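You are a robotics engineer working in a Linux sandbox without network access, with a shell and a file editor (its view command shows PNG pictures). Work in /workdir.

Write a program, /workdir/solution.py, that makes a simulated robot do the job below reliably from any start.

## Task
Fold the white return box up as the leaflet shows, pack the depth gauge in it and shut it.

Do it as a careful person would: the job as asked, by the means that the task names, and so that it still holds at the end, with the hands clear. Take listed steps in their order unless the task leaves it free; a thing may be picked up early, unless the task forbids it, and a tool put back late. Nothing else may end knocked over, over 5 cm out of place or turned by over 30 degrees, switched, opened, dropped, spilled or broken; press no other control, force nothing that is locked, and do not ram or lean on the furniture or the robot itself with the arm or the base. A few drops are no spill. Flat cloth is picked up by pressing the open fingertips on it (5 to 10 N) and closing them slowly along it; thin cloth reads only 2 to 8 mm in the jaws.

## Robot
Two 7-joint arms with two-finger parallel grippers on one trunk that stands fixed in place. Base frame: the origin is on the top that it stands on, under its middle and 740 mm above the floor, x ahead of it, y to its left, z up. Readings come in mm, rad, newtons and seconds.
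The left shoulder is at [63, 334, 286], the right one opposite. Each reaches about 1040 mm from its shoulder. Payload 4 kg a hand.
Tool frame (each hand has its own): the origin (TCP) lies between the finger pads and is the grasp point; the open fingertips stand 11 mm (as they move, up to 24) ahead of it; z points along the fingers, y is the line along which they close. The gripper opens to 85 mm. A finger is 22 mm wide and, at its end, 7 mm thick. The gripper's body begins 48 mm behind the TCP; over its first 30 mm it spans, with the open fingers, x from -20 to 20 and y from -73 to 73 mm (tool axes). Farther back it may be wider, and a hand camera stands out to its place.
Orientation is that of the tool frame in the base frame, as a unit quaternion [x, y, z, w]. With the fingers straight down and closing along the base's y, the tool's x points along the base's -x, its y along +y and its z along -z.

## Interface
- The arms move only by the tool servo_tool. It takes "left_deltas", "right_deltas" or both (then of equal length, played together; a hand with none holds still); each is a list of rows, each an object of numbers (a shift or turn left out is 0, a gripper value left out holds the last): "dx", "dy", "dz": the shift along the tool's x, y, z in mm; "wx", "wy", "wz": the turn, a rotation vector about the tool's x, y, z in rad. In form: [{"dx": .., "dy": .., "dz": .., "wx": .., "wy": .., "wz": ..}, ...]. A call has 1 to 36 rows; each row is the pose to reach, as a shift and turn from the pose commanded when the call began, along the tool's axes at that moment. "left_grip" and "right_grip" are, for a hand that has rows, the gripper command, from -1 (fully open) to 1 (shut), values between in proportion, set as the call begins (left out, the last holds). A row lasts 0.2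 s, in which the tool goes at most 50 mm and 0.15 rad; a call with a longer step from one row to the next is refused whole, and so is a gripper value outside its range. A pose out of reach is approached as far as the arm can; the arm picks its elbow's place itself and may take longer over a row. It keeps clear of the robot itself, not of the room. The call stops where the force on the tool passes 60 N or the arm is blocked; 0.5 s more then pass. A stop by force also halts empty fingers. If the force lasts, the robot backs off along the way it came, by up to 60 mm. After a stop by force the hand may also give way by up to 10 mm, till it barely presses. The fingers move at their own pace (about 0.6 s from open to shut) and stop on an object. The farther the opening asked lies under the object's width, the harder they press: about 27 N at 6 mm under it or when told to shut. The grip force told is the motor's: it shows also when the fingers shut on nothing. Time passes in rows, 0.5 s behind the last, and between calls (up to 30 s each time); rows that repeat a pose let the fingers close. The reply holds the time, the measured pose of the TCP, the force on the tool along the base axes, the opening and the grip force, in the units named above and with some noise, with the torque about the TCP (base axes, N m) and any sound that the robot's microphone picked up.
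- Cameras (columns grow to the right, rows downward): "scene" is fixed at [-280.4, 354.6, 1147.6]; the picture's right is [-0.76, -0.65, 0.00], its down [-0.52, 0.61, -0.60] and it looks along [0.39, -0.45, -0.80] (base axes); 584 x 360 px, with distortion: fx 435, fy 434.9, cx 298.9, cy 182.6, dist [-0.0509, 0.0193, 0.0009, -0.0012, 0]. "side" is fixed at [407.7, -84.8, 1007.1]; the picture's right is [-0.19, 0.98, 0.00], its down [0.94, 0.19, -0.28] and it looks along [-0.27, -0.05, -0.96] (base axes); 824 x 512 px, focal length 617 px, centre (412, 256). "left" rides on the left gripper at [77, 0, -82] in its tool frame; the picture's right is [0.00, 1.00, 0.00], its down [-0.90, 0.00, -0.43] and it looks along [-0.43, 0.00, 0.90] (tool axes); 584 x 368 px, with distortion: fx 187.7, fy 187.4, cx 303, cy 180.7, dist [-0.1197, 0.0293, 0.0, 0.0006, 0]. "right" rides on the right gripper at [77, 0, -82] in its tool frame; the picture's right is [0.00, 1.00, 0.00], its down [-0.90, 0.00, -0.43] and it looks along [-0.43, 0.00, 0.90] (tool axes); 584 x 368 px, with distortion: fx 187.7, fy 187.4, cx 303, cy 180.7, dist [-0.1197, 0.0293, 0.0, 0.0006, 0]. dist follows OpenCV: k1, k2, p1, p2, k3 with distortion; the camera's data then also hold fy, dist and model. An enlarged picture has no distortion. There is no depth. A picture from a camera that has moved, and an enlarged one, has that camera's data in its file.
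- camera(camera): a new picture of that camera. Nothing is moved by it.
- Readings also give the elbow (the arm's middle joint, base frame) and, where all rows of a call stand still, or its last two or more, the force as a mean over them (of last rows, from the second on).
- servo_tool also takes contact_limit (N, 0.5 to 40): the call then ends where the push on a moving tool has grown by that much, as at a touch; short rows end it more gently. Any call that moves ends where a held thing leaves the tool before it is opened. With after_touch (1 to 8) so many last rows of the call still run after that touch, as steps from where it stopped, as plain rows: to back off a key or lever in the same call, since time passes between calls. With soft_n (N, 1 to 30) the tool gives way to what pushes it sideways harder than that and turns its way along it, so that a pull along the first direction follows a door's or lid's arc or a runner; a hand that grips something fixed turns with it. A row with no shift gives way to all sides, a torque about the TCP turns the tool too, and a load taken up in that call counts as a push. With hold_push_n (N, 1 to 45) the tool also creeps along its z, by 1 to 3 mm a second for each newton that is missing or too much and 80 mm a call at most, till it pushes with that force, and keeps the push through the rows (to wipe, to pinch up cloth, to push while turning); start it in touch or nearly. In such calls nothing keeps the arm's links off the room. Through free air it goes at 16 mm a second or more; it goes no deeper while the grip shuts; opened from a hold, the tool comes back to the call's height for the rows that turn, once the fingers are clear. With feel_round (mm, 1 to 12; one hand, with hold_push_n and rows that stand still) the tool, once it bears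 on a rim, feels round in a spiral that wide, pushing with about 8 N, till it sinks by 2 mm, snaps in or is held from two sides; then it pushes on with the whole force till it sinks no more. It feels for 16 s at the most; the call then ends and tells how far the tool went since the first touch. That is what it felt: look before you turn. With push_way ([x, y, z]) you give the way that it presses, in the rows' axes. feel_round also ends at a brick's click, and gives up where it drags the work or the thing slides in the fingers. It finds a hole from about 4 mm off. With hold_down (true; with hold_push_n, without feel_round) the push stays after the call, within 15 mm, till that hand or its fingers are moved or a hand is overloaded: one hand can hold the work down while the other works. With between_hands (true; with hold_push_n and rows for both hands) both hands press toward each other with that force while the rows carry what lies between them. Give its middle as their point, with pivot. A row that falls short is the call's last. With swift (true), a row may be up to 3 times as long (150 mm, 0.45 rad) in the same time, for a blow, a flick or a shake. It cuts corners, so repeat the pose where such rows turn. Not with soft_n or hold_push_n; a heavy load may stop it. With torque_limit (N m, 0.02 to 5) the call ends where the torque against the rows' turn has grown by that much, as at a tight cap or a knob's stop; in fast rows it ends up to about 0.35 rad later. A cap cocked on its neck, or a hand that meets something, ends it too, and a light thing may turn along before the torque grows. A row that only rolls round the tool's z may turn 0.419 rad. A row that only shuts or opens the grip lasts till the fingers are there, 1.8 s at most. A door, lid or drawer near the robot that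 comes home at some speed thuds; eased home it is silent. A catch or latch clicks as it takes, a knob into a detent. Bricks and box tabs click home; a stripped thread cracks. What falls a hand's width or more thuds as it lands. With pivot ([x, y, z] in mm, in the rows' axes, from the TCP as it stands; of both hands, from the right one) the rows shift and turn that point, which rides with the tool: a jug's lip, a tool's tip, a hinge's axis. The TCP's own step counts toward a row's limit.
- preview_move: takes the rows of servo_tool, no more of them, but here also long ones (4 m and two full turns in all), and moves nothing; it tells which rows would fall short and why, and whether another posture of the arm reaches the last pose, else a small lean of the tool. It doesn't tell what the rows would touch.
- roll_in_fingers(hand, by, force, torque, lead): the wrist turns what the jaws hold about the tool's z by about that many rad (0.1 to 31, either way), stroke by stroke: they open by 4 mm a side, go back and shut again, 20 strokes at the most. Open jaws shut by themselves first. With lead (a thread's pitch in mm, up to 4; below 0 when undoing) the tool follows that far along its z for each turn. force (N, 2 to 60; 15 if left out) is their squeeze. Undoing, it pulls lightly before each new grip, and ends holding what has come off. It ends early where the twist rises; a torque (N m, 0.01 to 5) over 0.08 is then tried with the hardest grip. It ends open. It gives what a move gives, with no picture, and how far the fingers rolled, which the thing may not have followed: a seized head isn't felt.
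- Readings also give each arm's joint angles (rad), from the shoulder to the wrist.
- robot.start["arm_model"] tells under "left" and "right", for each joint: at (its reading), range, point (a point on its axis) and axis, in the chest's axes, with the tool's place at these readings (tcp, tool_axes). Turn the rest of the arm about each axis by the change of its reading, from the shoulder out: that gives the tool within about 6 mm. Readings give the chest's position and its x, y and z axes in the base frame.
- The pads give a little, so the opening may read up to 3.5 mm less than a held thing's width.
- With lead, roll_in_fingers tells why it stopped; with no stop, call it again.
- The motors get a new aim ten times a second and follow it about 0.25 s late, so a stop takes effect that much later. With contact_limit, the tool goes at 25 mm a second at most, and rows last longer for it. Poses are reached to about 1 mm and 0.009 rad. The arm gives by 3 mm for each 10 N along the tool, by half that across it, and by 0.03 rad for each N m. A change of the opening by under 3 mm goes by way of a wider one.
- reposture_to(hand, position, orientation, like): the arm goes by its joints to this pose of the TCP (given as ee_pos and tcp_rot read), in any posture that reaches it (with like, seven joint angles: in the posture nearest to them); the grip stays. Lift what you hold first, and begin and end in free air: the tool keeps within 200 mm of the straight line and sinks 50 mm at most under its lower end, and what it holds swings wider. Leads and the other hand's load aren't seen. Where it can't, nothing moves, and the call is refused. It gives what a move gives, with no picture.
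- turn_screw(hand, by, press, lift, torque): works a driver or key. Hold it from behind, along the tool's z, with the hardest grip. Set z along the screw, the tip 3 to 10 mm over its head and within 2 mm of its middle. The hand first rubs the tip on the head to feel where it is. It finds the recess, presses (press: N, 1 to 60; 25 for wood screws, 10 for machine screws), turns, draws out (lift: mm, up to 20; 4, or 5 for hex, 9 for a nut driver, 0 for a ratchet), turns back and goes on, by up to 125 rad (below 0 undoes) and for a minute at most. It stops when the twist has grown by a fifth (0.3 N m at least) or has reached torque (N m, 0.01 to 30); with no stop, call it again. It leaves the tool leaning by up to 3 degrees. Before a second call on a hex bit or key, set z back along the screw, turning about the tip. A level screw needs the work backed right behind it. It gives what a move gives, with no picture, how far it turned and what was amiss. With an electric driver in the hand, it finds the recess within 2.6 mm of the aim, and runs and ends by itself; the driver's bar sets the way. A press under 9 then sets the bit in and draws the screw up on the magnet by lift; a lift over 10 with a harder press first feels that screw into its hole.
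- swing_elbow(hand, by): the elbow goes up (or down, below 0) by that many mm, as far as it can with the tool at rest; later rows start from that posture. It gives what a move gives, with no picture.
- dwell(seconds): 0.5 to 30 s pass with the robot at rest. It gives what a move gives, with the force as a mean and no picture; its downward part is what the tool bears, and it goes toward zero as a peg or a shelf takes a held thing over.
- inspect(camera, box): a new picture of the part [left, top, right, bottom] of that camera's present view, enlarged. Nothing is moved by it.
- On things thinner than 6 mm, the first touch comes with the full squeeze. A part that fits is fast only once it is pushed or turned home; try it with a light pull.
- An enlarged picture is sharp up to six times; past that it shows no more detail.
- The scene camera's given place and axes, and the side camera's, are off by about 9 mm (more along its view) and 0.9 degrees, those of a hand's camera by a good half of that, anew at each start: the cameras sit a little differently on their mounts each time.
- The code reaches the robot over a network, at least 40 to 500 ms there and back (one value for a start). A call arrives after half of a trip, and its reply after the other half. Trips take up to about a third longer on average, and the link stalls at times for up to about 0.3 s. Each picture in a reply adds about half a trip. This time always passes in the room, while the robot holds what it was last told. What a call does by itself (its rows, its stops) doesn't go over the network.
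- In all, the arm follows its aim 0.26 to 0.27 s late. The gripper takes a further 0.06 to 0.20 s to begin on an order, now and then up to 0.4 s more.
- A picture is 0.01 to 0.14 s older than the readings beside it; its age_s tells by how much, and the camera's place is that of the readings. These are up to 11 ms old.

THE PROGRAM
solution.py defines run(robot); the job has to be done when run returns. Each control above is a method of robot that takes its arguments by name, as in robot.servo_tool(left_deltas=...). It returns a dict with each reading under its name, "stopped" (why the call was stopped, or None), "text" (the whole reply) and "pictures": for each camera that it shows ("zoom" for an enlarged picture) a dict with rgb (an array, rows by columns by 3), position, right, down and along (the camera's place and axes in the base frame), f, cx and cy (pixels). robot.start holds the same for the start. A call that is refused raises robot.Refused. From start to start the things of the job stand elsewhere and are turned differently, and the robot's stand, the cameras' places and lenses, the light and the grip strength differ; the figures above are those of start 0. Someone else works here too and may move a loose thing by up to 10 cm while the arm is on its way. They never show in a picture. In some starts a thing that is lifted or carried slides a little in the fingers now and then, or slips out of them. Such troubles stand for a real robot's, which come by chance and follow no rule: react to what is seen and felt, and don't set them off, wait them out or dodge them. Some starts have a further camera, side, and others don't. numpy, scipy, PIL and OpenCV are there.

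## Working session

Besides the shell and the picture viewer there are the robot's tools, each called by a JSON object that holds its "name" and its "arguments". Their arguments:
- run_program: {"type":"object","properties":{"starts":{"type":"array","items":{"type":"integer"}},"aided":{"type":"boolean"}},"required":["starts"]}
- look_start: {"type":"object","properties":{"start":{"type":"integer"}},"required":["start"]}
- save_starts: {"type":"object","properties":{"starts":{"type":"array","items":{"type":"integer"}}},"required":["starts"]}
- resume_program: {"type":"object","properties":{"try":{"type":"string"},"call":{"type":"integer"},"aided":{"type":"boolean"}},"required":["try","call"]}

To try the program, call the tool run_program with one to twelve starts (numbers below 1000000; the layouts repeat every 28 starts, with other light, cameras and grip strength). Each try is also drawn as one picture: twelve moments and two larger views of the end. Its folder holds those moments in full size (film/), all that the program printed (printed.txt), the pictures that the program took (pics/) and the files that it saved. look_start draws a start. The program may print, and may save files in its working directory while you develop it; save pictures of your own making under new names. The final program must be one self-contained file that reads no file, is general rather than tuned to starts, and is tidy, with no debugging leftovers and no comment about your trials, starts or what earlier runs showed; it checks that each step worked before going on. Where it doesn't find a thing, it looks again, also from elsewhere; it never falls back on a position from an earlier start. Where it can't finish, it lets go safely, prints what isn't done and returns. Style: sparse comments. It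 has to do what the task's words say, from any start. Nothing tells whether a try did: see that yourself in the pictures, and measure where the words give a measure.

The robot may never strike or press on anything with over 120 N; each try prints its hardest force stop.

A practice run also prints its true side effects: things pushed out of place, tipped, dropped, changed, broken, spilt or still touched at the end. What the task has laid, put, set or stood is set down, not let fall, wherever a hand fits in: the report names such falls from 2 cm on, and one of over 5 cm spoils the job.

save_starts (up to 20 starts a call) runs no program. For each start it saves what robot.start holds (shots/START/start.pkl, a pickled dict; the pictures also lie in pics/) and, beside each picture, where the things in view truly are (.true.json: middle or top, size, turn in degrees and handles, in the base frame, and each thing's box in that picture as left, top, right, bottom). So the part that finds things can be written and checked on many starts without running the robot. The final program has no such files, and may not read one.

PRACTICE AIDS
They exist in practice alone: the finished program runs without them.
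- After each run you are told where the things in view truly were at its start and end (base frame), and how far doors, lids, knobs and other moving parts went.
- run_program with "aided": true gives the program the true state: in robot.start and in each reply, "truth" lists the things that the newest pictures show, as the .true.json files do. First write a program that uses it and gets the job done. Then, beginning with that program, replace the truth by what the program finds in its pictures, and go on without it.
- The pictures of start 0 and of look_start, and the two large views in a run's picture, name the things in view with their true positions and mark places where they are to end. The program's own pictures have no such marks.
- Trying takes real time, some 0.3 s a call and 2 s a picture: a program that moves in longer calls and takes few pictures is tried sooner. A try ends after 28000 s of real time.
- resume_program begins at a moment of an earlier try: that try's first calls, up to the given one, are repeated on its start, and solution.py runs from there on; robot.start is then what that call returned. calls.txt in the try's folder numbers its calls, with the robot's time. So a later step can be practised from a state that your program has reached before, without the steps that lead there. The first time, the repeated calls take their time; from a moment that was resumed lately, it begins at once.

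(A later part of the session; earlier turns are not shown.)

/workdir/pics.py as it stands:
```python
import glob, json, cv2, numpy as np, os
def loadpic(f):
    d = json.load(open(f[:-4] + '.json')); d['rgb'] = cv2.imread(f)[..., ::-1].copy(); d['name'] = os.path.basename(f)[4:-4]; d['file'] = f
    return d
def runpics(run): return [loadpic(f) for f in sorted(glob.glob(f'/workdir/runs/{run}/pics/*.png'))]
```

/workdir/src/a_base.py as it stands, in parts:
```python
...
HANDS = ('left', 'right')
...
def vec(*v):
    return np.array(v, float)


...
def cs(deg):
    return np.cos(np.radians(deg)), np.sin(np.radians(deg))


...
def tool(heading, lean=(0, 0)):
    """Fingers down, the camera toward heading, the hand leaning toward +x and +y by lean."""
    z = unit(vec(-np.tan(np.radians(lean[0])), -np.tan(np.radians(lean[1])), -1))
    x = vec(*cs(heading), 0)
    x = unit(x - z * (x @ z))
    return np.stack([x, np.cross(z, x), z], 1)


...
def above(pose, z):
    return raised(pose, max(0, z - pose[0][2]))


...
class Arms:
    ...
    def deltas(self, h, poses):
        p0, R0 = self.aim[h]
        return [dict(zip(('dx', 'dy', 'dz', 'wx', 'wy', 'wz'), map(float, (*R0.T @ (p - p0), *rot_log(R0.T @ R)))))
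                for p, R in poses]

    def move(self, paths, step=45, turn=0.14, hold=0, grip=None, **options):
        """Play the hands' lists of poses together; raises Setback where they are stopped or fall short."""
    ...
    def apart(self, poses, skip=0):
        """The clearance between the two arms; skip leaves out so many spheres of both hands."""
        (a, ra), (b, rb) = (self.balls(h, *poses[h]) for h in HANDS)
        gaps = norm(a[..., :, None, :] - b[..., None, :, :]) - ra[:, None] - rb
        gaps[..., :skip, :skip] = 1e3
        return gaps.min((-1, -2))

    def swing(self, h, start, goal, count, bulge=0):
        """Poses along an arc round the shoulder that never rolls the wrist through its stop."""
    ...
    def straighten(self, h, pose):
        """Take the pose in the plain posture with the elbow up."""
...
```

```bash
cd /workdir && cat src/f_job.py src/z_debug.py; cat mk.sh
```

```text
# ---------------------------------------------------------------- the job

GRASP_Z = 22


class Job:
    def __init__(self, robot):
        self.robot, self.arms = robot, Arms(robot)
        self.eyes = Eyes(self.arms)
        self.card = self.eyes.card
        self.place = self.gauge = self.planner = None
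        self.folds, self.packed, self.calibrated = {}, False, False

    # ---- moving in the box frame

    def at(self, pose):
        return place_pose(self.place, pose)

    def local(self, h):
        B, (p, R) = rot_z(self.place[2]).T, self.arms.aim[h]
        return B @ (p - vec(*self.place[:2], 0)), B @ R

    def angle(self, hinges):
        return sum(self.folds.get(name, 0) for name in hinges)

    def push(self, h):
        return rot_z(self.place[2]).T @ self.arms.force(h)

    def sunk(self, h, pose):
        return self.local(h)[0] - pose[0]

    def go(self, h, poses, opening=None, **options):
        self.arms.move({h: [self.at(p) for p in poses]}, grip=None if opening is None else {h: opening}, **options)

    def lower(self, h, pose):
        """Come down on the pose from above, slowly at the end."""
        start, near = self.local(h), raised(pose, 30)
        self.go(h, [above(pose, max(start[0][2], near[0][2])), near])
        self.go(h, [pose], step=8, hold=2)
        self.arms.settle(h)

    def press(self, h, pose, force):
        self.lower(h, raised(pose, 9))
        self.go(h, [raised(pose, -6)], step=4, hold=2)
        push = self.push(h)
        if push[2] < 2:
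            raise Setback('the hand found nothing to press on')
        self.go(h, [(raised(pose, -6)[0] + 0.35 * (push - vec(0, 0, force)), pose[1])], step=4, hold=2)

    def travel(self, goals, grip=None, then=None, alone=False):
        self.arms.opening.update(grip or {})
        for leg in self.planner.routes(goals, then or {}, alone):
            self.arms.move(leg, hold=2)
            self.arms.settle(*leg)

    def rise(self, *hands):
        for h in hands:
            for _ in range(3):
                try:
                    if self.arms.aim[h][0][2] < HOVER - 30:
                        self.arms.move({h: [above(self.arms.aim[h], HOVER)]}, step=30, hold=2)
                        self.arms.settle(h)
                except Setback:
                    pass

    # ---- looking

    def survey(self):
        """Raise the hands, then find the table, the blank and the gauge."""
        arms, outward = self.arms, {'left': 1, 'right': -1}
        for z, reach in ((315, 900), (380, 480)):
            ups = {}
            for h, (p, R) in arms.aim.items():
                S = arms.shoulder[h]
                ups[h] = [(vec(*(S + (p - S) * min(1, reach / norm((p - S)[:2])))[:2], max(z, p[2])), R)]
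            try:
                arms.move(ups)
            except Setback:
                pass
        for h in sorted(HANDS, key=lambda h: -outward[h] * arms.aim[h][0][1]):
            arms.straighten(h, (vec(410, 220 * outward[h], 390), tool(0)))
        views = []
        for x, heading in ((410, 0), (290, -90), (350, 70), (330, -40)):
            arms.move({h: arms.swing(h, arms.aim[h], (vec(x, 220 * k, 390), tool(heading * k)), 8) for h, k in outward.items()}, hold=2)
            arms.settle(*HANDS)
            views += [self.eyes.look(h) for h in HANDS]
            if len(views) < 4:
                continue
            everything = views + [self.eyes.look('scene')]
            place, score = self.eyes.search(views, vec(350, 0, 0), {}, 450, range(0, 360, 5), cell=6)
            self.gauge, likeness = find_gauge(everything, (300, 0), 760, 4, range(0, 360, 12))
            if score > 0.3 and likeness > 0.65:
                self.place = self.eyes.refine(views, place, {}, learn=True).place
                covered = np.r_[self.card.shadow(self.place, {}), ground(self.gauge, (48, 48), 8).reshape(-1, 3)]
                self.planner = Planner(arms, self.card, Table(everything, covered, arms.feet))
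                return
        raise GiveUp('the blank and the gauge were not both found')

    def viewpoints(self, h, target, z=HOVER):
        """Poses above the target with room for the hand, in the order of their roll."""
        out = bearing(target[:2] - self.arms.shoulder[h][:2])
        poses = [(vec(*target[:2], z), tool(out + roll)) for roll in range(-140, 141, 20)]
        return [p for p in poses if self.planner.room(h, p) > 5]

    def calibrate(self):
        """Views of the flat blank with the wrists rolled far round tell how the cameras sit on the hands."""
        views = []
        for h in HANDS:
            poses = self.viewpoints(h, self.at((vec(0, 30, 0), np.eye(3)))[0])
            for k in sorted({0, len(poses) // 2, len(poses) - 1}) if poses else ():
                self.travel({h: poses[k]}, {h: 85})
                views.append(self.eyes.look(h))
        if self.eyes.bare(views, self.place, self.folds) < 0.06:
            self.place = self.eyes.refine(views, self.place, self.folds, learn=True).place
            self.calibrated = True

    def look(self, hinges=None, near=False):
        """Find the box again from where the hands are, and measure the given groups of hinges."""
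        views = [self.eyes.look(h) for h in HANDS]
        for retry in range(4):
            if self.eyes_on(views, hinges or {}, near, wide=retry > 0):
                break
            if near:
                raise Setback('the box is not where it was')
            h = sorted(HANDS, key=lambda h: norm(self.arms.shoulder[h][:2] - self.place[:2]))[retry % 2]
            poses = self.viewpoints(h, self.place, 300)
            if poses:
                self.travel({h: poses[len(poses) * (retry + 1) // 5]})
            views = [self.eyes.look(h) for h in HANDS]
        else:
            raise GiveUp('the box was lost from sight')
        if not self.packed and not near:
            gauge, likeness = find_gauge(views, self.gauge, 180, 3, range(0, 360, 10))
            if likeness > 0.75:
                self.gauge = gauge

    def eyes_on(self, views, hinges, near, wide):
        place, folds = self.place, dict(self.folds)
        if not near:
            found = self.eyes.search(views, place, folds, 250 if wide else 130, range(-180, 180, 4) if wide else range(-42, 43, 3))[0]
            if self.eyes.bare(views, found, folds) < self.eyes.bare(views, place, folds) - 0.01:
                place = found
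        for group, usual in hinges.items():
            folds.update(self.eyes.scan(views, place, folds, group, usual))
        fit = self.eyes.refine(views, place, folds, {name: 5 for name, angle in folds.items() if angle > 5})
        if fit.count < 40 or self.eyes.bare(views, fit.place, fit.folds) > 0.05:
            return False
        self.place, self.folds = fit.place, fit.folds
        return True

    # ---- the gauge

    def gauge_near(self, points, gap):
        return not self.packed and norm(points[..., :2] - self.gauge[:2]).min() < 53 + gap

    def carry_plan(self, endings):
        """The hand, its grasp and its way with the gauge to the best of the endings."""
        rim, options = self.card.outline(self.place, self.folds), []
        for h, flip, lift in itertools.product(HANDS, (0, 180), (12, 46)):
            grasp = vec(*self.gauge[:2], GRASP_Z), tool(self.gauge[2] + flip)
            start, tall = raised(grasp, lift), np.r_[rim[rim[:, 2] > lift - 3], [(9e3, 0, 0)]]
            base = min(self.planner.room(h, grasp), self.planner.room(h, raised(grasp, 100)), 25)
            for rank, ending in enumerate(endings):
                way = [start] + self.arms.swing(h, start, raised(ending[0], start[0][2] - ending[0][0][2]), 14)
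                poses = stacked(way)
                centres, radii = self.arms.balls(h, *poses)
                room = min(base, self.planner.room(h, stacked(way + ending)).min(),
                           norm(poses[0][3:, None, :2] - tall[:, :2]).min() - 60,
                           (norm(centres[3:, 1:7, None] - rim) - radii[1:7, None]).min(),
                           self.planner.table.inside(poses[0]).min() + 10,
                           norm(poses[0][3:, None, :2] - self.arms.feet).min() - FOOT - 60)
                length = norm(np.diff(poses[0], axis=0)).sum() + 60 * norm(rot_log(start[1].T @ ending[0][1]))
                options.append((room - lift / 4 - length / 100 - rank / 10, h, grasp, way + ending))
        return max(options, key=lambda o: o[0])[1:]

    def carry_gauge(self, endings):
        arms = self.arms
        h, grasp, way = self.carry_plan(endings)
        self.travel({h: above(grasp, HOVER)}, {h: 80}, then={h: [grasp] + way})
        for z, half in ((HOVER, 200), (110, 80)):
            arms.move({h: [above(grasp, z)]}, hold=2)
            arms.settle(h)
            view, before = self.eyes.look(h), self.gauge
            rough, likeness = find_gauge([view], before, half, 3, range(0, 360, 10))
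            if likeness < 0.6:
                self.seek_gauge()
                raise Setback('the gauge was not where it had been')
            self.gauge = find_gauge([view], rough, 76, 1, rough[2] + np.arange(-8, 9, 2))[0]
            turn = wrap(self.gauge[2] - before[2])
            if norm(self.gauge[:2] - before[:2]) > 30 or abs(turn) > 20:
                raise Setback('the gauge has been moved')
            grasp = vec(*self.gauge[:2], GRASP_Z), rot_z(turn) @ grasp[1]
        arms.move({h: [raised(grasp, 35), grasp]}, step=8, hold=1)
        try:
            arms.move({h: [grasp]}, grip={h: 42}, hold=4)
            self.holding(h)
            arms.move({h: [raised(grasp, way[0][0][2] - GRASP_Z)]}, step=10)
            for part in (way[1:8], way[8:15], way[15:-1]):
                if part:
                    arms.move({h: part}, step=25, turn=.1, hold=1)
                    self.holding(h)
            arms.move({h: way[-1:]}, step=6, hold=2)
        finally:
            self.set_down(h)
        self.gauge = vec(*way[-1][0][:2], self.gauge[2] + bearing(way[-1][1][:, 0]) - bearing(grasp[1][:, 0]))

    def holding(self, h):
        if abs(self.arms.gap(h) - GAUGE[1]) > 6:
            raise Setback('the gauge is not in the fingers')

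    def set_down(self, h):
        """Open the hand, having lowered what it still holds until that touches."""
        arms = self.arms
        p, R = arms.aim[h]
        if abs(arms.gap(h) - GAUGE[1]) < 6 and p[2] > GRASP_Z + 5:
            try:
                arms.move({h: [(vec(*p[:2], GRASP_Z), R)]}, step=4, contact_limit=5)
            except Setback:
                pass
        self.gauge = vec(*p[:2], self.gauge[2])
        arms.move({h: [arms.aim[h]]}, grip={h: 66}, hold=3)
        self.rise(h)

    def seek_gauge(self):
        for h, shift in itertools.product(HANDS, (0, 1, 2)):
            poses = self.viewpoints(h, self.gauge + (self.place - self.gauge) * shift / 2, 300)
            if poses:
                self.travel({h: poses[len(poses) * (shift + 1) // 4]}, {h: 85})
                gauge, likeness = find_gauge([self.eyes.look(h)], self.gauge, 500, 4, range(0, 360, 12))
                if likeness > 0.65:
                    self.gauge = gauge
                    return
        raise GiveUp('the gauge was lost from sight')

    def park_gauge(self, places):
        """Set the gauge down well away from where the box is to go."""
        spots = ground((250, 0), (350, 700), 50, GRASP_Z + 0.5).reshape(-1, 3)
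        table = self.planner.table
        room = np.min([norm(spots[:, None, :2] - places[:, :2]).min(1) - 330, table.inside(spots) - 50, table.clearance(spots) - 110,
                       norm(spots[:, None, :2] - self.arms.feet).min(1) - FOOT - 110], 0)
        reach = np.max([self.planner.room(h, (spots, np.array([tool(a) for a in bearing(spots - S)])))
                        for h, S in self.arms.shoulder.items()], 0)
        worth = np.minimum(np.minimum(room, 3 * reach), 60) - norm(spots[:, :2] - self.gauge[:2]) / 12
        ends = [(spot, tool(a)) for spot in spots[np.argsort(-worth)[:40:4]] for a in (-90, 0, 90)]
        self.carry_gauge([[raised(end, 12), end] for end in ends])
        self.look()

    # ---- the box

    def slide(self, course):
        """Move the box one straight stretch along the course."""
        h, handle, line = self.planner.hop(self.place, self.folds, course)
        opening = 36 if walled(self.folds) else 85
        before, change = self.place, line[-1] - line[0]
        self.travel({h: above(self.at(handle), HOVER)}, {h: opening}, then={h: [place_pose(p, handle) for p in line]})
        self.look()
        if norm(self.place - before) > 20 or self.gauge_near(place_points(line, self.card.outline(vec(0, 0, 0), self.folds)), 0):
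            return
        try:
            if walled(self.folds):
                self.lower(h, handle)
                self.go(h, [handle], 0, hold=3)
            else:
                self.press(h, handle, 11)
            held, line = self.local(h), self.place + np.linspace(0, 1, 16)[:, None] * change
            self.arms.move({h: [place_pose(p, held) for p in line[1:]]}, step=16, turn=.1, hold=2)
            self.place = line[-1]
        finally:
            self.arms.move({h: [self.arms.aim[h]]}, grip={h: opening}, hold=2)
            self.rise(h)
        self.look()

    def arrange(self, steps):
        """Get the box to where both hands can do the first step, with the gauge out of the way."""
        step, goal, hops = steps[0], None, 0
        for _ in range(16):
            room, choice = self.planner.step_room(self.place[None], step)
            h, stance = step.choices[choice[0]]
            there = goal is not None and norm(wrap(self.planner.grid[goal] - self.place) * (1, 1, 3)) < 8
            stay = room[0] > (12 if hops else 4) or there or hops > 3 and room[0] > 0
            if stay:
                course = self.place[None]
            else:
                goal = goal or self.planner.goal(self.place, steps)
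                course = np.r_[[self.place], self.planner.course(self.place, self.folds, goal)]
            needed = np.r_[self.card.outline(vec(0, 0, 0), self.folds), [p for p, _ in stance.work + stance.hold]]
            if not (stay and isinstance(step, Pack)) and self.gauge_near(place_points(course, needed), 25):
                self.park_gauge(course)
            elif not stay:
                self.slide(course[1:])
                hops += 1
            elif not self.calibrated and not any(self.folds.values()):
                self.calibrate()
                self.look()
            else:
                return h, stance
        raise Setback('the box could not be brought to a good place')

    def attempt(self, steps):
        step = steps[0]
        h, stance = self.arrange(steps)
        g = OTHER[h]
        if stance.hold:
            before = self.place
            self.travel({h: above(self.at(stance.work[0]), HOVER), g: above(self.at(stance.hold[0]), HOVER)}, {h: step.opening, g: 0})
            self.look()
            if norm(self.place - before) > 12:
                raise Setback('the box has been moved')
            self.press(g, stance.hold[0], step.force)
            self.look(near=True)
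        step.act(self, h, stance.way)
        self.rise(h, g)

    def do(self, steps):
        step = steps[0]
        for _ in range(5):
            try:
                self.attempt(steps)
            except Setback as why:
                print(f'{step.name}: {why}')
                self.let_go()
            if isinstance(step, Pack):
                self.look()
                inside = rot_z(self.place[2]).T @ vec(*(self.gauge - self.place)[:2], 0)
                self.packed = abs(inside[0]) < 35 and abs(inside[1]) < 30
            else:
                self.look({group: usual for group, (usual, _) in step.leaves.items()})
            if step.done(self):
                return
        raise GiveUp(f'{step.name} did not work')

    def let_go(self):
        for h in HANDS:
            if 2 < self.arms.gap(h) < 30:
                self.arms.move({h: [self.arms.aim[h]]}, grip={h: 36}, hold=3)
        self.rise(*HANDS)


def run(robot):
    job, steps = Job(robot), leaflet()
    try:
        job.survey()
        while steps:
            job.do(steps)
            steps.pop(0)
        print('The box is folded, packed and shut.')
    except (GiveUp, Setback, robot.Refused) as why:
        job.let_go()
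        print(f'Stopped: {why}. Not done: {", ".join(step.name for step in steps)}.')


# ---- development only
import time, pickle, traceback
np.set_printoptions(precision=1, suppress=True, linewidth=220)
NAMES = {'front wall': 'front', 'wall top': 'top', 'inner wall': 'inner', 'back wall': 'back', 'lid flap': 'flap', 'left lid wing': 'left wing', 'right lid wing': 'right wing'}
TRUTH, LOG, COUNT = {}, [], [0]
short = lambda n: ''.join(w[0] for w in n.split()) if ' ' in n else n[:3]
def _wrap(cls, name):
    def deco(f):
        old = getattr(cls, name); setattr(cls, name, lambda self, *a, **k: f(old, self, *a, **k))
    return deco
@_wrap(Arms, 'note')
def _(old, self, r):
    t = r.get('truth')
    for x in (t['things'] if isinstance(t, dict) else t or []):
        n = x['name'].replace('white return box', '').strip(); TRUTH[NAMES.get(n, n)] = dict(x, t=self.state['time'])
    if r.get('heard'): print('   heard', r['heard'])
    if r.get('stopped'): print('   stopped', r['stopped'][:110], [self.force(h) for h in HANDS])
    if 'out of reach' in r.get('text', ''): print('   REACH', [l[:260] for l in r['text'].split('\n') if 'out of reach' in l])
    return old(self, r)
@_wrap(Eyes, 'look')
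def _(old, self, h):
    v = old(self, h); COUNT[0] += 1; v.index = COUNT[0]; return v
def true_state():
    if '' not in TRUTH: return None, {}
    return vec(*TRUTH['']['centre'][:2], TRUTH['']['yaw']), {k: v['now'] for k, v in TRUTH.items() if 'now' in v}
@_wrap(Job, 'eyes_on')
def _(old, self, views, hinges, near, wide):
    before = self.place.copy(), dict(self.folds); t = time.process_time()
    ok = old(self, views, hinges, near, wide); tp, tf = true_state()
    LOG.append(dict(views=[(v.index, v.hand) for v in views], before=before, hinges=hinges, near=near, wide=wide, ok=ok, place=self.place, folds=dict(self.folds), truth=(tp, tf), gauge=TRUTH.get('depth gauge'),
                    mount=dict(self.eyes.mount), certainty=self.eyes.certainty, brown=dict(self.eyes.brown), time=self.arms.state['time'], poses={h: self.arms.pose(h) for h in HANDS}, gaps={h: self.arms.gap(h) for h in HANDS}))
    pickle.dump(LOG, open('log.pkl', 'wb'))
    if tp is None:
        if hinges or not ok: print('   look', len(LOG) - 1, ok, self.place, {short(n): round(self.folds.get(n, 0)) for g in hinges for n in g})
        return ok
    e = wrap(self.place - tp); bad = {short(n): (round(self.folds.get(n, 0)), round(a)) for n, a in tf.items() if abs(self.folds.get(n, 0) - a) > 10 or any(n in g for g in hinges)}
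    if hinges or not ok or abs(e).max() > 1.6 or bad: print('   look', len(LOG) - 1, 'near' if near else '', '' if ok else 'FAILED', 'err', e, str(bad).replace("'", ''), 'tilt %d' % TRUTH['']['tilt'] if TRUTH['']['tilt'] else '')
    if CHEAT:
        self.folds.update({n: a for n, a in tf.items() if abs(self.folds.get(n, 0) - a) > 6})
        if abs(e).max() > 2.5: self.place = tp
        return True
    return ok
@_wrap(Job, 'arrange')
def _(old, self, steps):
    h, st = old(self, steps); r, k = self.planner.step_room(self.place[None], steps[0])
    print('%s t=%.0f at %s %s%d room %.0f' % (steps[0].name.upper(), self.arms.state['time'], self.place.round(), h[0], k[0], r[0])); return h, st
@_wrap(Job, 'slide')
def _(old, self, course):
    a = self.place; old(self, course); print('  slide', a.round(), '->', self.place.round(), 'goal', course[-1])
@_wrap(Job, 'carry_gauge')
def _(old, self, e):
    a = self.gauge; old(self, e); print('  gauge', a.round(), '->', self.gauge.round())
@_wrap(Job, 'calibrate')
def _(old, self):
    old(self); print('  calibrated', self.calibrated, self.eyes.mount['left'], self.eyes.mount['right'])
@_wrap(Job, 'do')
def _(old, self, steps):
    pickle.dump(dict(LOG[-1] if LOG else {}, table=self.planner.table.__dict__), open('state_%02d.pkl' % (len(leaflet()) - len(steps)), 'wb'))
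    old(self, steps)
_run = run
def run(robot):
    t = time.time()
    try: _run(robot)
    except Exception: print(traceback.format_exc()[-900:])
    print('real %.0f cpu %.0f' % (time.time() - t, time.process_time()))
CHEAT = True
cd /workdir; cat src/[a-f]_*.py src/z_debug.py > solution.py; echo "CHEAT = ${1:-False}" >> solution.py; python3 -c "import solution"; date
```

```bash
cd /workdir && for s in 2 20 24; do echo "=== $s"; cut -c1-260 runs/051_start$s/printed.txt; done
```

```text
=== 2
  gauge [256.  80. 312.] -> [250. 550. 270.]
   stopped stopped in row 3 (left hand): the held thing left the tool; the commanded pose is now the measured one [array([-1. , -0.9,  6.8]), array([0.2, 0. , 0. ])]
  slide [102. -93.  57.] -> [194. -34.  45.] goal [480. 160.  20.]
   stopped stopped in row 3 (left hand): the held thing left the tool; the commanded pose is now the measured one [array([-2.4, -1.4,  6.7]), array([-0.1, -0.1, -0.1])]
  slide [194. -34.  45.] -> [323.  69.  43.] goal [480. 160.  20.]
  calibrated True [ 4.5  2.8  4.2  0.1  0.6 -0.2] [ -2.4   3.2 -16.8  -0.   -0.3   0.3]
LEFT SIDE t=196 at [323.  69.  43.] r3 room 12
   look 8  FAILED err [-0.5 -0.1 -0.5] {lfe: (0, -19), ls: (0, 80), lbe: (0, -19)} 
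RIGHT SIDE t=252 at [323.  69.  43.] l2 room 29
   look 10 near FAILED err [-0.  -0.5 -0.4] {} 
   look 11   err [ 0.4 -0.3  0.5] {rs: (78, 78)} 
RIGHT EARS t=306 at [323.  70.  42.] l2 room 29
   look 13 near FAILED err [ 0.2 -0.5  0.4] {} 
   look 14   err [1.1 0.7 0.4] {rfe: (5, 79), rbe: (82, 82)} 
  slide [323.  70.  42.] -> [385.  79.  30.] goal [400.  80.  10.]
   stopped stopped in row 3 (left hand): the held thing left the tool; the commanded pose is now the measured one [array([-2.6, -0.4,  9.2]), array([ 0. ,  0.1, -0. ])]
  slide [385.  79.  30.] -> [389.  79.  28.] goal [400.  80.  10.]
LEFT EARS t=437 at [389.  79.  28.] r3 room 12
   look 20 near FAILED err [-0.6  0.1 -0.3] {} 
   look 21   err [ 0.3 -0.3 -0.2] {lfe: (98, 82), lbe: (5, 83)} 
CREASE OF THE TOP t=492 at [389.  79.  28.] r3 room 29
   look 24   err [-0.2  1.  -0. ] {inn: (52, 6), top: (59, 74)} 
FRONT WALL t=567 at [389.  81.  28.] r3 room 29
   look 26 near FAILED err [-0.1  0.2 -0. ] {} 
   look 27   err [-0.3 -0.2 -0.2] {fro: (44, 45)} 
INNER WALL t=621 at [389.  81.  28.] r6 room 28
   look 29 near FAILED err [-0.1 -0.2 -0.4] {} 
   heard click, click
   look 30   err [ 0.6 -0.8  0.4] {inn: (30, 97), top: (38, 82), fro: (91, 89)} 
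CREASE OF THE LEFT WING t=676 at [390.  79.  27.] r3 room 29
   look 33   err [0.1 0.8 0.2] {lw: (59, 61)} 
CREASE OF THE RIGHT WING t=743 at [390.  81.  27.] l0 room 30
   look 35 near FAILED err [ 0.6 -0.5  0.2] {} 
   look 36   err [ 0.7  0.1 -0.2] {rw: (65, 60)} 
  slide [388.  80.  27.] -> [378. 121.  10.] goal [380. 120.  10.]
CREASE OF THE FLAP t=834 at [378. 121.  10.] l0 room 30
   look 41   err [0.  0.8 0.3] {fla: (73, 68)} 
LID OFF THE TABLE t=881 at [380. 120.  10.] l3 room 29
   look 43 near FAILED err [0.4 0.3 0.5] {} 
   look 44   err [0.2 0.6 0.2] {bac: (24, 24)} 
BACK WALL t=928 at [380. 120.  10.] l0 room 30
   look 46 near FAILED err [-0.2 -0.4  0. ] {} 
   look 47   err [ 0.3 -0.1  0. ] {bac: (55, 46), lid: (0, 14)} 
DEPTH GAUGE t=976 at [381. 121.  10.] l0 room 30
  gauge [253. 550. 270.] -> [382. 116. 370.]
LID SHUT t=1026 at [380. 121.  10.] l3 room 24
   look 50 near FAILED err [ 0.5 -0.9  0.3] {} 
   REACH ['right hand out of reach, approached as far as the arm can: row 3 (row 3: the arm would meet the other arm; short by 41.0 mm and 0.0 rad)']
lid shut: a pose was out of reach
   look 51   err [-47.7 156.8  39.2] {rw: (61, 82), bac: (0, 84), lid: (2, 52), lw: (61, 82)} 
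LID SHUT t=1092 at [389. 113.   5.] l3 room 29
   look 53 near FAILED err [-1.5  0.8 -0.2] {lid: (51, 85), fla: (68, 47)} 
   REACH ['right hand out of reach, approached as far as the arm can: row 2 (row 2: the arm would meet the other arm; short by 40.0 mm and 0.0 rad)']
lid shut: a pose was out of reach
   look 54  FAILED err [-5.5  2.8  1.8] {bac: (86, 85), lid: (85, 78)} 
LID SHUT t=1159 at [395. 110.   3.] l3 room 29
   look 55  FAILED err [0. 0. 0.] {} 
   look 56 near FAILED err [-2. -2.  0.] {fla: (53, 41)} 
   REACH ['right hand out of reach, approached as far as the arm can: row 1 (row 1: the arm would meet the other arm; short by 11.0 mm and 0.0 rad)']
lid shut: a pose was out of reach
   look 57  FAILED err [-10.   6.   4.] {bac: (86, 85), lid: (88, 82), fla: (41, 52)} 
The box is folded, packed and shut.
real 1147 cpu 217
=== 20
   stopped stopped in row 3 (left hand): the held thing left the tool; the commanded pose is now the measured one [array([2. , 2.5, 7.7]), array([ 0. ,  0.3, -0.1])]
  slide [492. 324. 138.] -> [401. 167. 105.] goal [340.  20.   0.]
  calibrated True [ 0.2 -1.9  2.5  0.1  0.3 -0.2] [ 0.8 -5.8 -1.9  0.6  0.2 -0.4]
LEFT SIDE t=136 at [402. 168. 105.] r3 room 29
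   look 5   err [-0.2  1.1 -0.2] {lbe: (0, -11), ls: (78, 79), lfe: (0, -11)} 
RIGHT SIDE t=200 at [401. 169. 105.] l0 room 25
   look 8   err [0.5 1.2 0.4] {rs: (78, 78)} 
RIGHT EARS t=252 at [401. 167. 105.] l0 room 16
   look 11   err [-0.2  1.7  0.4] {rfe: (81, 82), rbe: (82, 82)} 
LEFT EARS t=304 at [402. 168. 105.] r3 room 29
   look 14   err [-0.4  0.5  0.5] {lbe: (0, 81), lfe: (0, 81)} 
CREASE OF THE TOP t=356 at [402. 167. 105.] l0 room 30
   look 17   err [-4.5 -0.8  0.3] {top: (41, 73), inn: (34, 4)} 
FRONT WALL t=422 at [401. 168. 105.] l0 room 30
   look 20   err [-0.5  1.3  0. ] {fro: (44, 45)} 
INNER WALL t=476 at [401. 170. 105.] l0 room 30
   look 21   err [-0.6  2.3  0.4] {} 
   look 22 near  err [-0.8  1.7  0.4] {} 
   look 23   err [0.2 1.  0.6] {top: (65, 71), fro: (53, 51), inn: (57, 40)} 
INNER WALL t=532 at [402. 172. 106.] l0 room 30
   stopped stopped in row 6 (left hand): the held thing left the tool; the commanded pose is now the measured one [array([-7.1, -1.5,  1.9]), array([ 2.4, -0.3, 20.3])]
   look 26   err [-1.2  0.7  0.4] {top: (50, 50), fro: (50, 52), inn: (54, 52)} 
INNER WALL t=590 at [406. 175. 105.] l0 room 30
   stopped stopped in row 4 (left hand): the held thing left the tool; the commanded pose is now the measured one [array([-4. ,  2.3, 24.8]), array([-1.8, -3.4, 21.2])]
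inner wall: stopped in row 4 (left hand): the held thing left the tool; the commanded pose is now the measured one
   look 29   err [2.  2.5 0.8] {lid: (0, 12), top: (49, 50), fro: (42, 24), inn: (48, 59)} 
INNER WALL t=643 at [476. 193. 105.] l0 room 18
   look 30   err [-1.1  2.4  0.8] {} 
   look 31 near  err [-0.8  2.   0.7] {} 
   look 32   err [0.4 1.2 0.4] {top: (59, 60), fro: (57, 53), inn: (54, 55)} 
INNER WALL t=706 at [473. 193. 104.] l0 room 18
   heard click, click
   look 35   err [0.  1.1 0.6] {rfe: (79, 90), top: (42, 81), fro: (89, 89), inn: (45, 98)} 
CREASE OF THE LEFT WING t=762 at [473. 195. 105.] r5 room 28
   look 37 near  err [3.6 2.3 0.6] {lid: (0, 12)} tilt 17
   look 38   err [-2.   1.1  0.7] {lw: (66, 65)} 
   look 40   err [-0.8  1.8  0.3] {} 
  slide [471. 196. 105.] -> [398.  62.   0.] goal [400.  60.   0.]
CREASE OF THE RIGHT WING t=869 at [398.  62.   0.] l1 room 30
   look 42 near  err [-10.9  -8.5  -5.1] {} tilt 17
   look 43   err [ 0.3  1.4 -0.2] {rw: (64, 62)} 
CREASE OF THE FLAP t=927 at [397.  62.  -0.] l0 room 25
   look 44   err [ 0.7  1.9 -0. ] {} 
   look 45 near  err [ 0.2 -2.6 -0.2] {lid: (0, 12)} tilt 17
   look 46   err [ 0.7 -0.4  0.4] {fla: (46, 66), rw: (52, 62)} 
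LID OFF THE TABLE t=991 at [399.  60.   0.] l3 room 29
   look 49   err [0.7 1.1 0.4] {bac: (22, 23)} 
BACK WALL t=1038 at [400.  61.   0.] l0 room 30
   look 52   err [0.1 0.9 0.3] {lid: (13, 16), bac: (44, 41)} 
DEPTH GAUGE t=1085 at [400.  62.   0.] l0 room 30
   stopped stopped in row 9 (left hand): the arm was blocked (hand on the other arm); the commanded pose is now the measu [array([0. , 0.1, 0.5]), array([-0.1,  0. ,  0. ])]
  gauge [733. 381. 130.] -> [400.  57. 180.]
LID SHUT t=1131 at [400.  62.   0.] l3 room 29
   look 55 near FAILED err [0.3 0.  0.4] {} 
   REACH ['right hand out of reach, approached as far as the arm can: row 24 (row 24: the arm would meet the other arm; short by 3.0 mm and 0.07 rad)']
lid shut: a pose was out of reach
   look 56  FAILED err [-4.7  7.   4.4] {lw: (64, 84), lid: (17, 54), bac: (41, 88), rw: (64, 84)} 
LID SHUT t=1206 at [405.  54.  -4.] l3 room 25
   stopped stopped in row 6 (left hand): the arm was blocked (hand on the other arm); the commanded pose is now the measu [array([0.2, 0.4, 0.4]), array([0.1, 0.3, 0. ])]
lid shut: stopped in row 6 (left hand): the arm was blocked (hand on the other arm); the commanded pose is now the measured one
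   look 57   err [-1.2 -1.9 -0.1] {lid: (59, 54), bac: (83, 88)} 
LID SHUT t=1215 at [404.  52.  -4.] l3 room 25
   look 59 near FAILED err [-1.9 -0.   0.8] {fla: (64, 44), lid: (56, 86)} 
   REACH ['right hand out of reach, approached as far as the arm can: row 3 (row 3: the arm would meet the other arm; short by 18.0 mm and 0.0 rad)']
lid shut: a pose was out of reach
   look 60   err [-0.1  0.4  0.5] {lid: (78, 77), bac: (85, 85)} 
LID SHUT t=1287 at [414.  43. -11.] l3 room 11
   look 62 near FAILED err [-2.2 -0.   0.6] {fla: (52, 40)} 
   REACH ['right hand out of reach, approached as far as the arm can: row 3 (row 3: the arm would meet the other arm; short by 27.0 mm and 0.0 rad)']
lid shut: a pose was out of reach
   look 63  FAILED err [-7.2  3.   1.6] {fla: (40, 52), lid: (88, 77), bac: (84, 84)} 
   REACH ['right hand out of reach, approached as far as the arm can: row 2 (row 2: the arm would meet the other arm; short by 36.0 mm and 0.0 rad)']
lid shut: a pose was out of reach
   look 64  FAILED err [0. 0. 0.] {lid: (77, 77), bac: (84, 84)} 
Stopped: lid shut did not work. Not done: lid shut.
real 1253 cpu 245
=== 24
  gauge [252.  36. 288.] -> [300. 450. 270.]
  slide [ 197. -157.   33.] -> [300. -44.  31.] goal [340.  20.   0.]
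  slide [300. -44.  31.] -> [326.  -2.  22.] goal [340.  20.   0.]
  calibrated True [-0.1 -3.6  6.3 -0.5  0.2 -0.3] [ 2.6 -0.2  3.5  0.3 -0.1 -0.4]
LEFT SIDE t=178 at [325.  -2.  22.] l2 room 29
   look 8   err [ 0.2 -0.7 -0.5] {ls: (75, 76)} 
LEFT SIDE t=245 at [327.  -2.  21.] l2 room 29
   look 11   err [ 0.5 -0.8 -0.5] {lfe: (0, -14), ls: (82, 83), lbe: (0, -14)} 
RIGHT SIDE t=284 at [328.  -2.  22.] l0 room 30
   look 14   err [ 0.5  0.4 -0.4] {rs: (77, 77)} 
RIGHT EARS t=348 at [327.  -2.  22.] l0 room 30
   look 17   err [ 0.4  0.7 -0.5] {rfe: (81, 81), rbe: (84, 82)} 
LEFT EARS t=396 at [326.  -1.  22.] r3 room 20
   look 19 near FAILED err [ 1.   0.3 -0.4] {} 
   look 20   err [-0.6 -0.9 -0.4] {lfe: (82, 81), lbe: (79, 81)} 
CREASE OF THE TOP t=442 at [326.  -2.  22.] r3 room 19
   look 23   err [-0.   0.9  0.6] {inn: (53, 7), top: (59, 72)} 
FRONT WALL t=507 at [327.  -0.  22.] r5 room 28
   look 26   err [ 0.6 -0.3  0.3] {fro: (43, 45)} 
INNER WALL t=556 at [327.   1.  21.] r8 room 28
   stopped stopped in row 3 (right hand): the held thing left the tool; the commanded pose is now the measured one [array([-1.5,  1.5, 29.4]), array([ 2.1,  0.8, -1.1])]
   look 29   err [ 0.  -0.5 -0.2] {inn: (46, 15), top: (47, 72), fro: (52, 51)} 
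INNER WALL t=610 at [326.   1.  21.] r8 room 28
   heard click, click
   look 32   err [ 0.4 -0.4 -0.2] {inn: (36, 96), top: (40, 83), fro: (92, 89)} 
CREASE OF THE LEFT WING t=661 at [326.   1.  21.] r3 room 21
   look 35   err [ 0.2  0.4 -0.1] {lw: (56, 59)} 
CREASE OF THE RIGHT WING t=723 at [328.   2.  21.] l0 room 30
   look 38   err [-0.3 -0.3  0.2] {rw: (55, 58)} 
  slide [325.   1.  20.] -> [381.  41. -10.] goal [380.  40. 350.]
CREASE OF THE FLAP t=805 at [381.  41. -10.] l0 room 30
   look 43   err [-0.   0.4 -0.5] {fla: (71, 68)} 
LID OFF THE TABLE t=851 at [380.  39. -10.] l1 room 30
   look 45 near FAILED err [ 0.2 -0.1 -0.3] {} 
   REACH ['left hand out of reach, approached as far as the arm can: row 12 (row 12: the arm would meet the other arm; short by 9.0 mm and 0.087 rad)']
lid off the table: a pose was out of reach
   REACH ['left hand out of reach, approached as far as the arm can: row 1 (row 1: the arm would meet the other arm; short by 28.0 mm and 0.0 rad)']
   REACH ['left hand out of reach, approached as far as the arm can: row 1 (row 1: the arm would meet the other arm; short by 28.0 mm and 0.0 rad)']
   REACH ['left hand out of reach, approached as far as the arm can: row 1 (row 1: the arm would meet the other arm; short by 28.0 mm and 0.0 rad)']
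   look 46   err [ 0.1  0.1 -0.2] {bac: (17, 17)} 
BACK WALL t=886 at [380.  39. -10.] l0 room 30
   look 49   err [ 0.3 -0.5 -0.4] {bac: (54, 46), lid: (0, 14)} 
DEPTH GAUGE t=932 at [380.  40. -10.] l0 room 30
  gauge [303. 441. 270.] -> [379.  35. 350.]
   look 50  FAILED err [-173.7  115.5   53.6] {} 
DEPTH GAUGE t=979 at [194. -76. -64.] l0 room 30
  gauge [382.  35. 350.] -> [190. -78. 296.]
   look 51   err [ 9.7  6.4 -0.6] {fro: (68, 89), bac: (45, 24), lid: (21, 38)} 
Stopped: the gauge was lost from sight. Not done: depth gauge, lid shut.
real 1012 cpu 204
```

```bash
cd /workdir && cat dv.py mock.py; ls runs/051_start24 | head -30; sed -n 385,430p runs/051_start24/calls.txt | cut -c1-200
```

```text
import sys, time; sys.path.insert(0,'/workdir')
from pics import *; import cam
for f in sorted(glob.glob('/workdir/src/[a-f]_*.py')): exec(compile(open(f).read(), f, 'exec'))
np.set_printoptions(precision=2, suppress=True, linewidth=200)
def overlay(E, v, place, folds, k=2):
    im = cv2.resize(v.picture['rgb'], None, fx=k, fy=k, interpolation=cv2.INTER_CUBIC)
    pick, uv, n, s, good = E.match_rim(v, E.card.frames(place, folds), 2)
    for p, g, d in zip(uv, good, s): cv2.circle(im, tuple((p * k * 4 - 2).round().astype(int)), 4, (0, 255, 0) if g and abs(d) < 1 else (255, 200, 0) if g else (255, 0, 0), -1, cv2.LINE_AA, 2)
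    return im
def views_of(run, E, skip0=True): return [View(p, p['name'], E) for p in runpics(run) if p['name'] in HANDS and not (skip0 and '/000_' in p['file'])]
"""Kinematic mock: no physics; looks return what the step should have left. Catches Python errors and shows plans."""
exec(open('/workdir/dv.py').read())
import traceback
class R:
    class Refused(Exception): pass
    def __init__(s, n):
        s.start = cam.load(n); s.st = dict(s.start); s.t = 0; s.pics = [p for p in runpics(f'048_start{n}')]; s.calls = 0; s.k = 0
        s.hand = [p for p in s.pics if p['name'] in HANDS and '/000_' not in p['file']]
    def rep(s): s.calls += 1; return dict(s.st, stopped=None, text='', time=s.t)
    def servo_tool(s, **a):
        for h in HANDS:
            if h + '_deltas' in a:
                D = a[h + '_deltas']; assert 1 <= len(D) <= 36; prev = np.zeros(6)
                for d in D:
                    v = vec(*d.values()); assert norm(v[:3] - prev[:3]) <= 50 and norm(rot_log(rot(prev[3:]).T @ rot(v[3:]))) <= .15; prev = v
                Rm = Rotation.from_quat(s.st[h + '_tcp_rot']).as_matrix()
                s.st[h + '_ee_pos'] = vec(*s.st[h + '_ee_pos']) + Rm @ v[:3]; s.st[h + '_tcp_rot'] = Rotation.from_matrix(Rm @ rot(v[3:])).as_quat()
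                o = 42.5 * (1 - a[h + '_grip']); s.st[h + '_opening'] = 52 if abs(o - 42) < .1 else o
                x = Rm[:, 0]; s.st[h + '_mean force'] = vec(*x[:2] * 20, 8)
        s.t += .2 * len(D) + .7; return s.rep()
    def reposture_to(s, hand, position, orientation, like):
        s.st[hand + '_ee_pos'], s.st[hand + '_tcp_rot'] = position, orientation; return s.rep()
    def dwell(s, seconds): return s.rep()
    def camera(s, camera):
        p = [p for p in s.pics if p['name'] == 'scene'][0] if camera == 'scene' else s.hand[s.k % 4]; s.k += camera != 'scene'
        return dict(s.rep(), pictures={camera: p})
def fake_look(self, hinges=None, near=False):
    self.nlook = getattr(self, 'nlook', 0) + 2
    if self.nlook == 2: self.eyes_on([self.eyes.look(h) for h in HANDS], {('left side',): 88}, False, False); self.folds = {}
    for g, u in (hinges or {}).items(): self.folds.update({n: u / len(g) for n in g})
Job.look = fake_look
def wrapm(name, f):
    old = getattr(Job, name); setattr(Job, name, lambda self, *a, **k: f(old, self, *a, **k))
def _s(old, self):
    global find_gauge
    find_gauge = FG; old(self); find_gauge = lambda views, c, *a: (self.gauge.copy(), 1.0)
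FG = find_gauge
wrapm('survey', _s)
def _c(old, self): self.eyes.bare = lambda *a: 0; self.eyes.refine = lambda v, p, f, *a, **k: Fit(p, f, 1, 100, 0); old(self)
wrapm('calibrate', _c)
def _sl(old, self, c): old(self, c); OUT.append('>%s' % self.place.round().astype(int).tolist())
wrapm('slide', _sl)
def _g(old, self, e): old(self, e); OUT.append('G%s' % self.gauge.round().astype(int).tolist())
wrapm('carry_gauge', _g)
def _a(old, self, st):
    r = old(self, st); OUT.append('%d%s' % (14 - len(st), r[0][0])); return r
wrapm('arrange', _a)
_m = Arms.move
def mv(self, paths, **k):
    r = _m(self, paths, **k)
    P = getattr(JOB[0], 'planner', None)
    if P:
        for h, p in paths.items():
            m = P.room(h, stacked(p)).min()
            if m < -8:
                q = p[int(P.room(h, stacked(p)).argmin())]; c, rr = self.balls(h, *q); sp = norm(c[8] - self.shoulder[h])
                why = 'tbl' if self.ease(h, *q, c, rr) > m + .1 else 'near' if abs(sp - 245 - m) < .1 else 'far' if abs(715 - sp - m) < .1 else 'roll' if abs(1.5 * (172 - abs(self.roll(h, *q))) - m) < .1 else 'foot/bend'
                w = '(%s %s %d %s)' % (h[0], why, m // 10 * 10, traceback.extract_stack()[-2].name)
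                if w not in OUT[-4:]: OUT.append(w)
        m = self.apart(self.aim, skip=8)
        w = '(apart %d)' % (m // 10 * 10)
        if m < -5 and w not in OUT[-4:]: OUT.append(w)
    return r
Arms.move = mv
JOB = [None]; _i = Job.__init__
def ini(self, r): _i(self, r); JOB[0] = self
Job.__init__ = ini
for n in map(int, sys.argv[1:]):
    OUT = []; r = R(n); t = time.time(); run(r)
    print(n, ' '.join(OUT).replace(', ', ','), '| sim %.0f calls %d pics %d cpu %.0f' % (r.t, r.calls, JOB[0].nlook, time.time() - t))
calls.txt
film
film.png
log.pkl
pics
printed.txt
solution.py
state_00.pkl
state_01.pkl
state_02.pkl
state_03.pkl
state_04.pkl
state_05.pkl
state_06.pkl
state_07.pkl
state_08.pkl
state_09.pkl
state_10.pkl
state_11.pkl
state_12.pkl
385 913.3 s servo_tool
386 920.3 s servo_tool
387 924.4 s servo_tool
388 928.4 s servo_tool
389 930.2 s servo_tool
390 932.4 s servo_tool
391 932.5 s camera
392 932.6 s camera
393 944.5 s servo_tool
394 952.1 s servo_tool
395 953.3 s servo_tool
396 953.4 s camera
397 955.4 s servo_tool
398 955.5 s camera
399 959.0 s servo_tool
400 961.0 s servo_tool
401 962.0 s servo_tool
402 965.6 s servo_tool
403 969.2 s servo_tool
404 971.8 s servo_tool
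405 974.4 s servo_tool
406 976.0 s servo_tool
407 978.6 s servo_tool
408 978.7 s camera
409 978.8 s camera
410 986.3 s servo_tool
411 991.1 s servo_tool
412 992.3 s servo_tool
413 992.4 s camera
414 994.4 s servo_tool
415 994.5 s camera
416 998.0 s servo_tool
417 1000.0 s servo_tool
418 1001.0 s servo_tool
419 1003.2 s servo_tool
420 1005.4 s servo_tool
421 1008.0 s servo_tool
422 1010.6 s servo_tool
423 1013.3 s servo_tool
424 1015.7 s servo_tool
425 1015.9 s camera
426 1016.1 s camera
427 1036.3 s servo_tool
428 1040.7 s servo_tool
429 1041.9 s servo_tool
430 1042.0 s camera
```

```bash
cd /workdir && cat > dev/probe_hh.py <<'E'
import pickle, time
def run(robot):
    A = Arms(robot); rng = np.random.default_rng(int(abs(robot.start['left_ee_pos'][0]) * 10))
    A.move({h: [above(A.aim[h], 330)] for h in HANDS})
    for h in sorted(HANDS, key=lambda h: -{'left': 1, 'right': -1}[h] * A.aim[h][0][1]):
        A.straighten(h, (vec(410, 220 * {'left': 1, 'right': -1}[h], 300), tool(0)))
    out = []; t0 = time.time()
    while time.time() - t0 < 420:
        lean = lambda k: (rng.uniform(-25, 25), k * rng.choice([0, rng.uniform(-5, 35)]))
        a = (vec(rng.uniform(380, 450), -20, 120), tool(rng.uniform(-130, 160), lean(-1)))
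        Rb = tool(rng.uniform(-160, 130), lean(1)); d = vec(*cs(90 + rng.uniform(-45, 45)), 0); dz = rng.choice([0, rng.uniform(-60, 60), rng.uniform(-130, 130)])
        ds = np.arange(300, 0, -1.)
        gap = A.apart({'right': (a[0][None], a[1][None]), 'left': (a[0] + ds[:, None] * d + vec(0, 0, dz), np.tile(Rb, (len(ds), 1, 1)))})
        if gap.min() > 0 or gap[0] < 50: continue
        d0 = ds[np.argmax(gap < 0)]
        line = [(a[0] + (d0 + 75 - 4 * k) * d + vec(0, 0, dz), Rb) for k in range(30)]
        L = A.swing('left', A.aim['left'], (line[0][0] + vec(0, 60, 0), Rb), 4) + line
        Rr = A.swing('right', A.aim['right'], a, 4) + [a] * 30
        op = {h: rng.choice([0, 0, 85]) for h in HANDS}
        try:
            r = robot.preview_move(left_deltas=A.deltas('left', L), right_deltas=A.deltas('right', Rr))
        except robot.Refused as e:
            print('refused', e); continue
        out.append(dict(right=a, line=line, text=r['text'], keys={k: v for k, v in r.items() if 'short' in k}))
        if len(out) < 3: print(r['text'][:900])
        pickle.dump((A.shoulder, out), open('probe.pkl', 'wb'))
    print(len(out))
E
cat src/a_base.py dev/probe_hh.py > solution.py; python3 -c "import solution"
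```

```text
(no output)
```

{"name": "run_program", "arguments": {"starts": [0,2]}}

```text
start 0: the simulator could not run this start; take another

start 2: the simulator could not run this start; take another
```

```bash
cd /workdir; ls -t runs | head -5; for d in $(ls -t runs | head -2); do ls -la runs/$d | head; cat runs/$d/printed.txt | head -20; done
```

```text
051_start20
051_start2
051_start24
050_start2
050_start20
total 12348
drwxr-xr-x  4 agent agent    4096 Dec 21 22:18 .
drwxr-xr-x 70 agent agent    4096 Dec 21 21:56 ..
-rw-r--r--  1 agent agent   11436 Jan  1  1970 calls.txt
drwxr-xr-x  2 agent agent    4096 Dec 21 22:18 film
-rw-r--r--  1 agent agent 1430234 Jan  1  1970 film.png
-rw-r--r--  1 agent agent   83020 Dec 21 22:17 log.pkl
drwxr-xr-x  2 agent agent   12288 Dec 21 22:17 pics
-rw-r--r--  1 agent agent    5279 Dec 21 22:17 printed.txt
-rw-r--r--  1 agent agent   72001 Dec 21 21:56 solution.py
   stopped stopped in row 3 (left hand): the held thing left the tool; the commanded pose is now the measured one [array([2. , 2.5, 7.7]), array([ 0. ,  0.3, -0.1])]
  slide [492. 324. 138.] -> [401. 167. 105.] goal [340.  20.   0.]
  calibrated True [ 0.2 -1.9  2.5  0.1  0.3 -0.2] [ 0.8 -5.8 -1.9  0.6  0.2 -0.4]
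LEFT SIDE t=136 at [402. 168. 105.] r3 room 29
   look 5   err [-0.2  1.1 -0.2] {lbe: (0, -11), ls: (78, 79), lfe: (0, -11)} 
RIGHT SIDE t=200 at [401. 169. 105.] l0 room 25
   look 8   err [0.5 1.2 0.4] {rs: (78, 78)} 
RIGHT EARS t=252 at [401. 167. 105.] l0 room 16
   look 11   err [-0.2  1.7  0.4] {rfe: (81, 82), rbe: (82, 82)} 
LEFT EARS t=304 at [402. 168. 105.] r3 room 29
   look 14   err [-0.4  0.5  0.5] {lbe: (0, 81), lfe: (0, 81)} 
CREASE OF THE TOP t=356 at [402. 167. 105.] l0 room 30
   look 17   err [-4.5 -0.8  0.3] {top: (41, 73), inn: (34, 4)} 
FRONT WALL t=422 at [401. 168. 105.] l0 room 30
   look 20   err [-0.5  1.3  0. ] {fro: (44, 45)} 
INNER WALL t=476 at [401. 170. 105.] l0 room 30
   look 21   err [-0.6  2.3  0.4] {} 
   look 22 near  err [-0.8  1.7  0.4] {} 
   look 23   err [0.2 1.  0.6] {top: (65, 71), fro: (53, 51), inn: (57, 40)} 
INNER WALL t=532 at [402. 172. 106.] l0 room 30
total 12416
drwxr-xr-x  4 agent agent    4096 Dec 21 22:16 .
drwxr-xr-x 70 agent agent    4096 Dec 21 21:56 ..
-rw-r--r--  1 agent agent   10100 Jan  1  1970 calls.txt
drwxr-xr-x  2 agent agent    4096 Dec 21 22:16 film
-rw-r--r--  1 agent agent 1516269 Jan  1  1970 film.png
-rw-r--r--  1 agent agent   70577 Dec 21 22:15 log.pkl
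drwxr-xr-x  2 agent agent   12288 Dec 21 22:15 pics
-rw-r--r--  1 agent agent    4028 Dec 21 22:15 printed.txt
-rw-r--r--  1 agent agent   72001 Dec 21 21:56 solution.py
  gauge [256.  80. 312.] -> [250. 550. 270.]
   stopped stopped in row 3 (left hand): the held thing left the tool; the commanded pose is now the measured one [array([-1. , -0.9,  6.8]), array([0.2, 0. , 0. ])]
  slide [102. -93.  57.] -> [194. -34.  45.] goal [480. 160.  20.]
   stopped stopped in row 3 (left hand): the held thing left the tool; the commanded pose is now the measured one [array([-2.4, -1.4,  6.7]), array([-0.1, -0.1, -0.1])]
  slide [194. -34.  45.] -> [323.  69.  43.] goal [480. 160.  20.]
  calibrated True [ 4.5  2.8  4.2  0.1  0.6 -0.2] [ -2.4   3.2 -16.8  -0.   -0.3   0.3]
LEFT SIDE t=196 at [323.  69.  43.] r3 room 12
   look 8  FAILED err [-0.5 -0.1 -0.5] {lfe: (0, -19), ls: (0, 80), lbe: (0, -19)} 
RIGHT SIDE t=252 at [323.  69.  43.] l2 room 29
   look 10 near FAILED err [-0.  -0.5 -0.4] {} 
   look 11   err [ 0.4 -0.3  0.5] {rs: (78, 78)} 
RIGHT EARS t=306 at [323.  70.  42.] l2 room 29
   look 13 near FAILED err [ 0.2 -0.5  0.4] {} 
   look 14   err [1.1 0.7 0.4] {rfe: (5, 79), rbe: (82, 82)} 
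  slide [323.  70.  42.] -> [385.  79.  30.] goal [400.  80.  10.]
   stopped stopped in row 3 (left hand): the held thing left the tool; the commanded pose is now the measured one [array([-2.6, -0.4,  9.2]), array([ 0. ,  0.1, -0. ])]
  slide [385.  79.  30.] -> [389.  79.  28.] goal [400.  80.  10.]
LEFT EARS t=437 at [389.  79.  28.] r3 room 12
   look 20 near FAILED err [-0.6  0.1 -0.3] {} 
   look 21   err [ 0.3 -0.3 -0.2] {lfe: (98, 82), lbe: (5, 83)} 
```

```bash
cd /workdir && sed -i 's/while time.time() - t0 < 420:/for _ in range(N):/' dev/probe_hh.py && (cat src/a_base.py dev/probe_hh.py; echo "N = 12") > solution.py; python3 -c "import solution"
```

```text
(no output)
```

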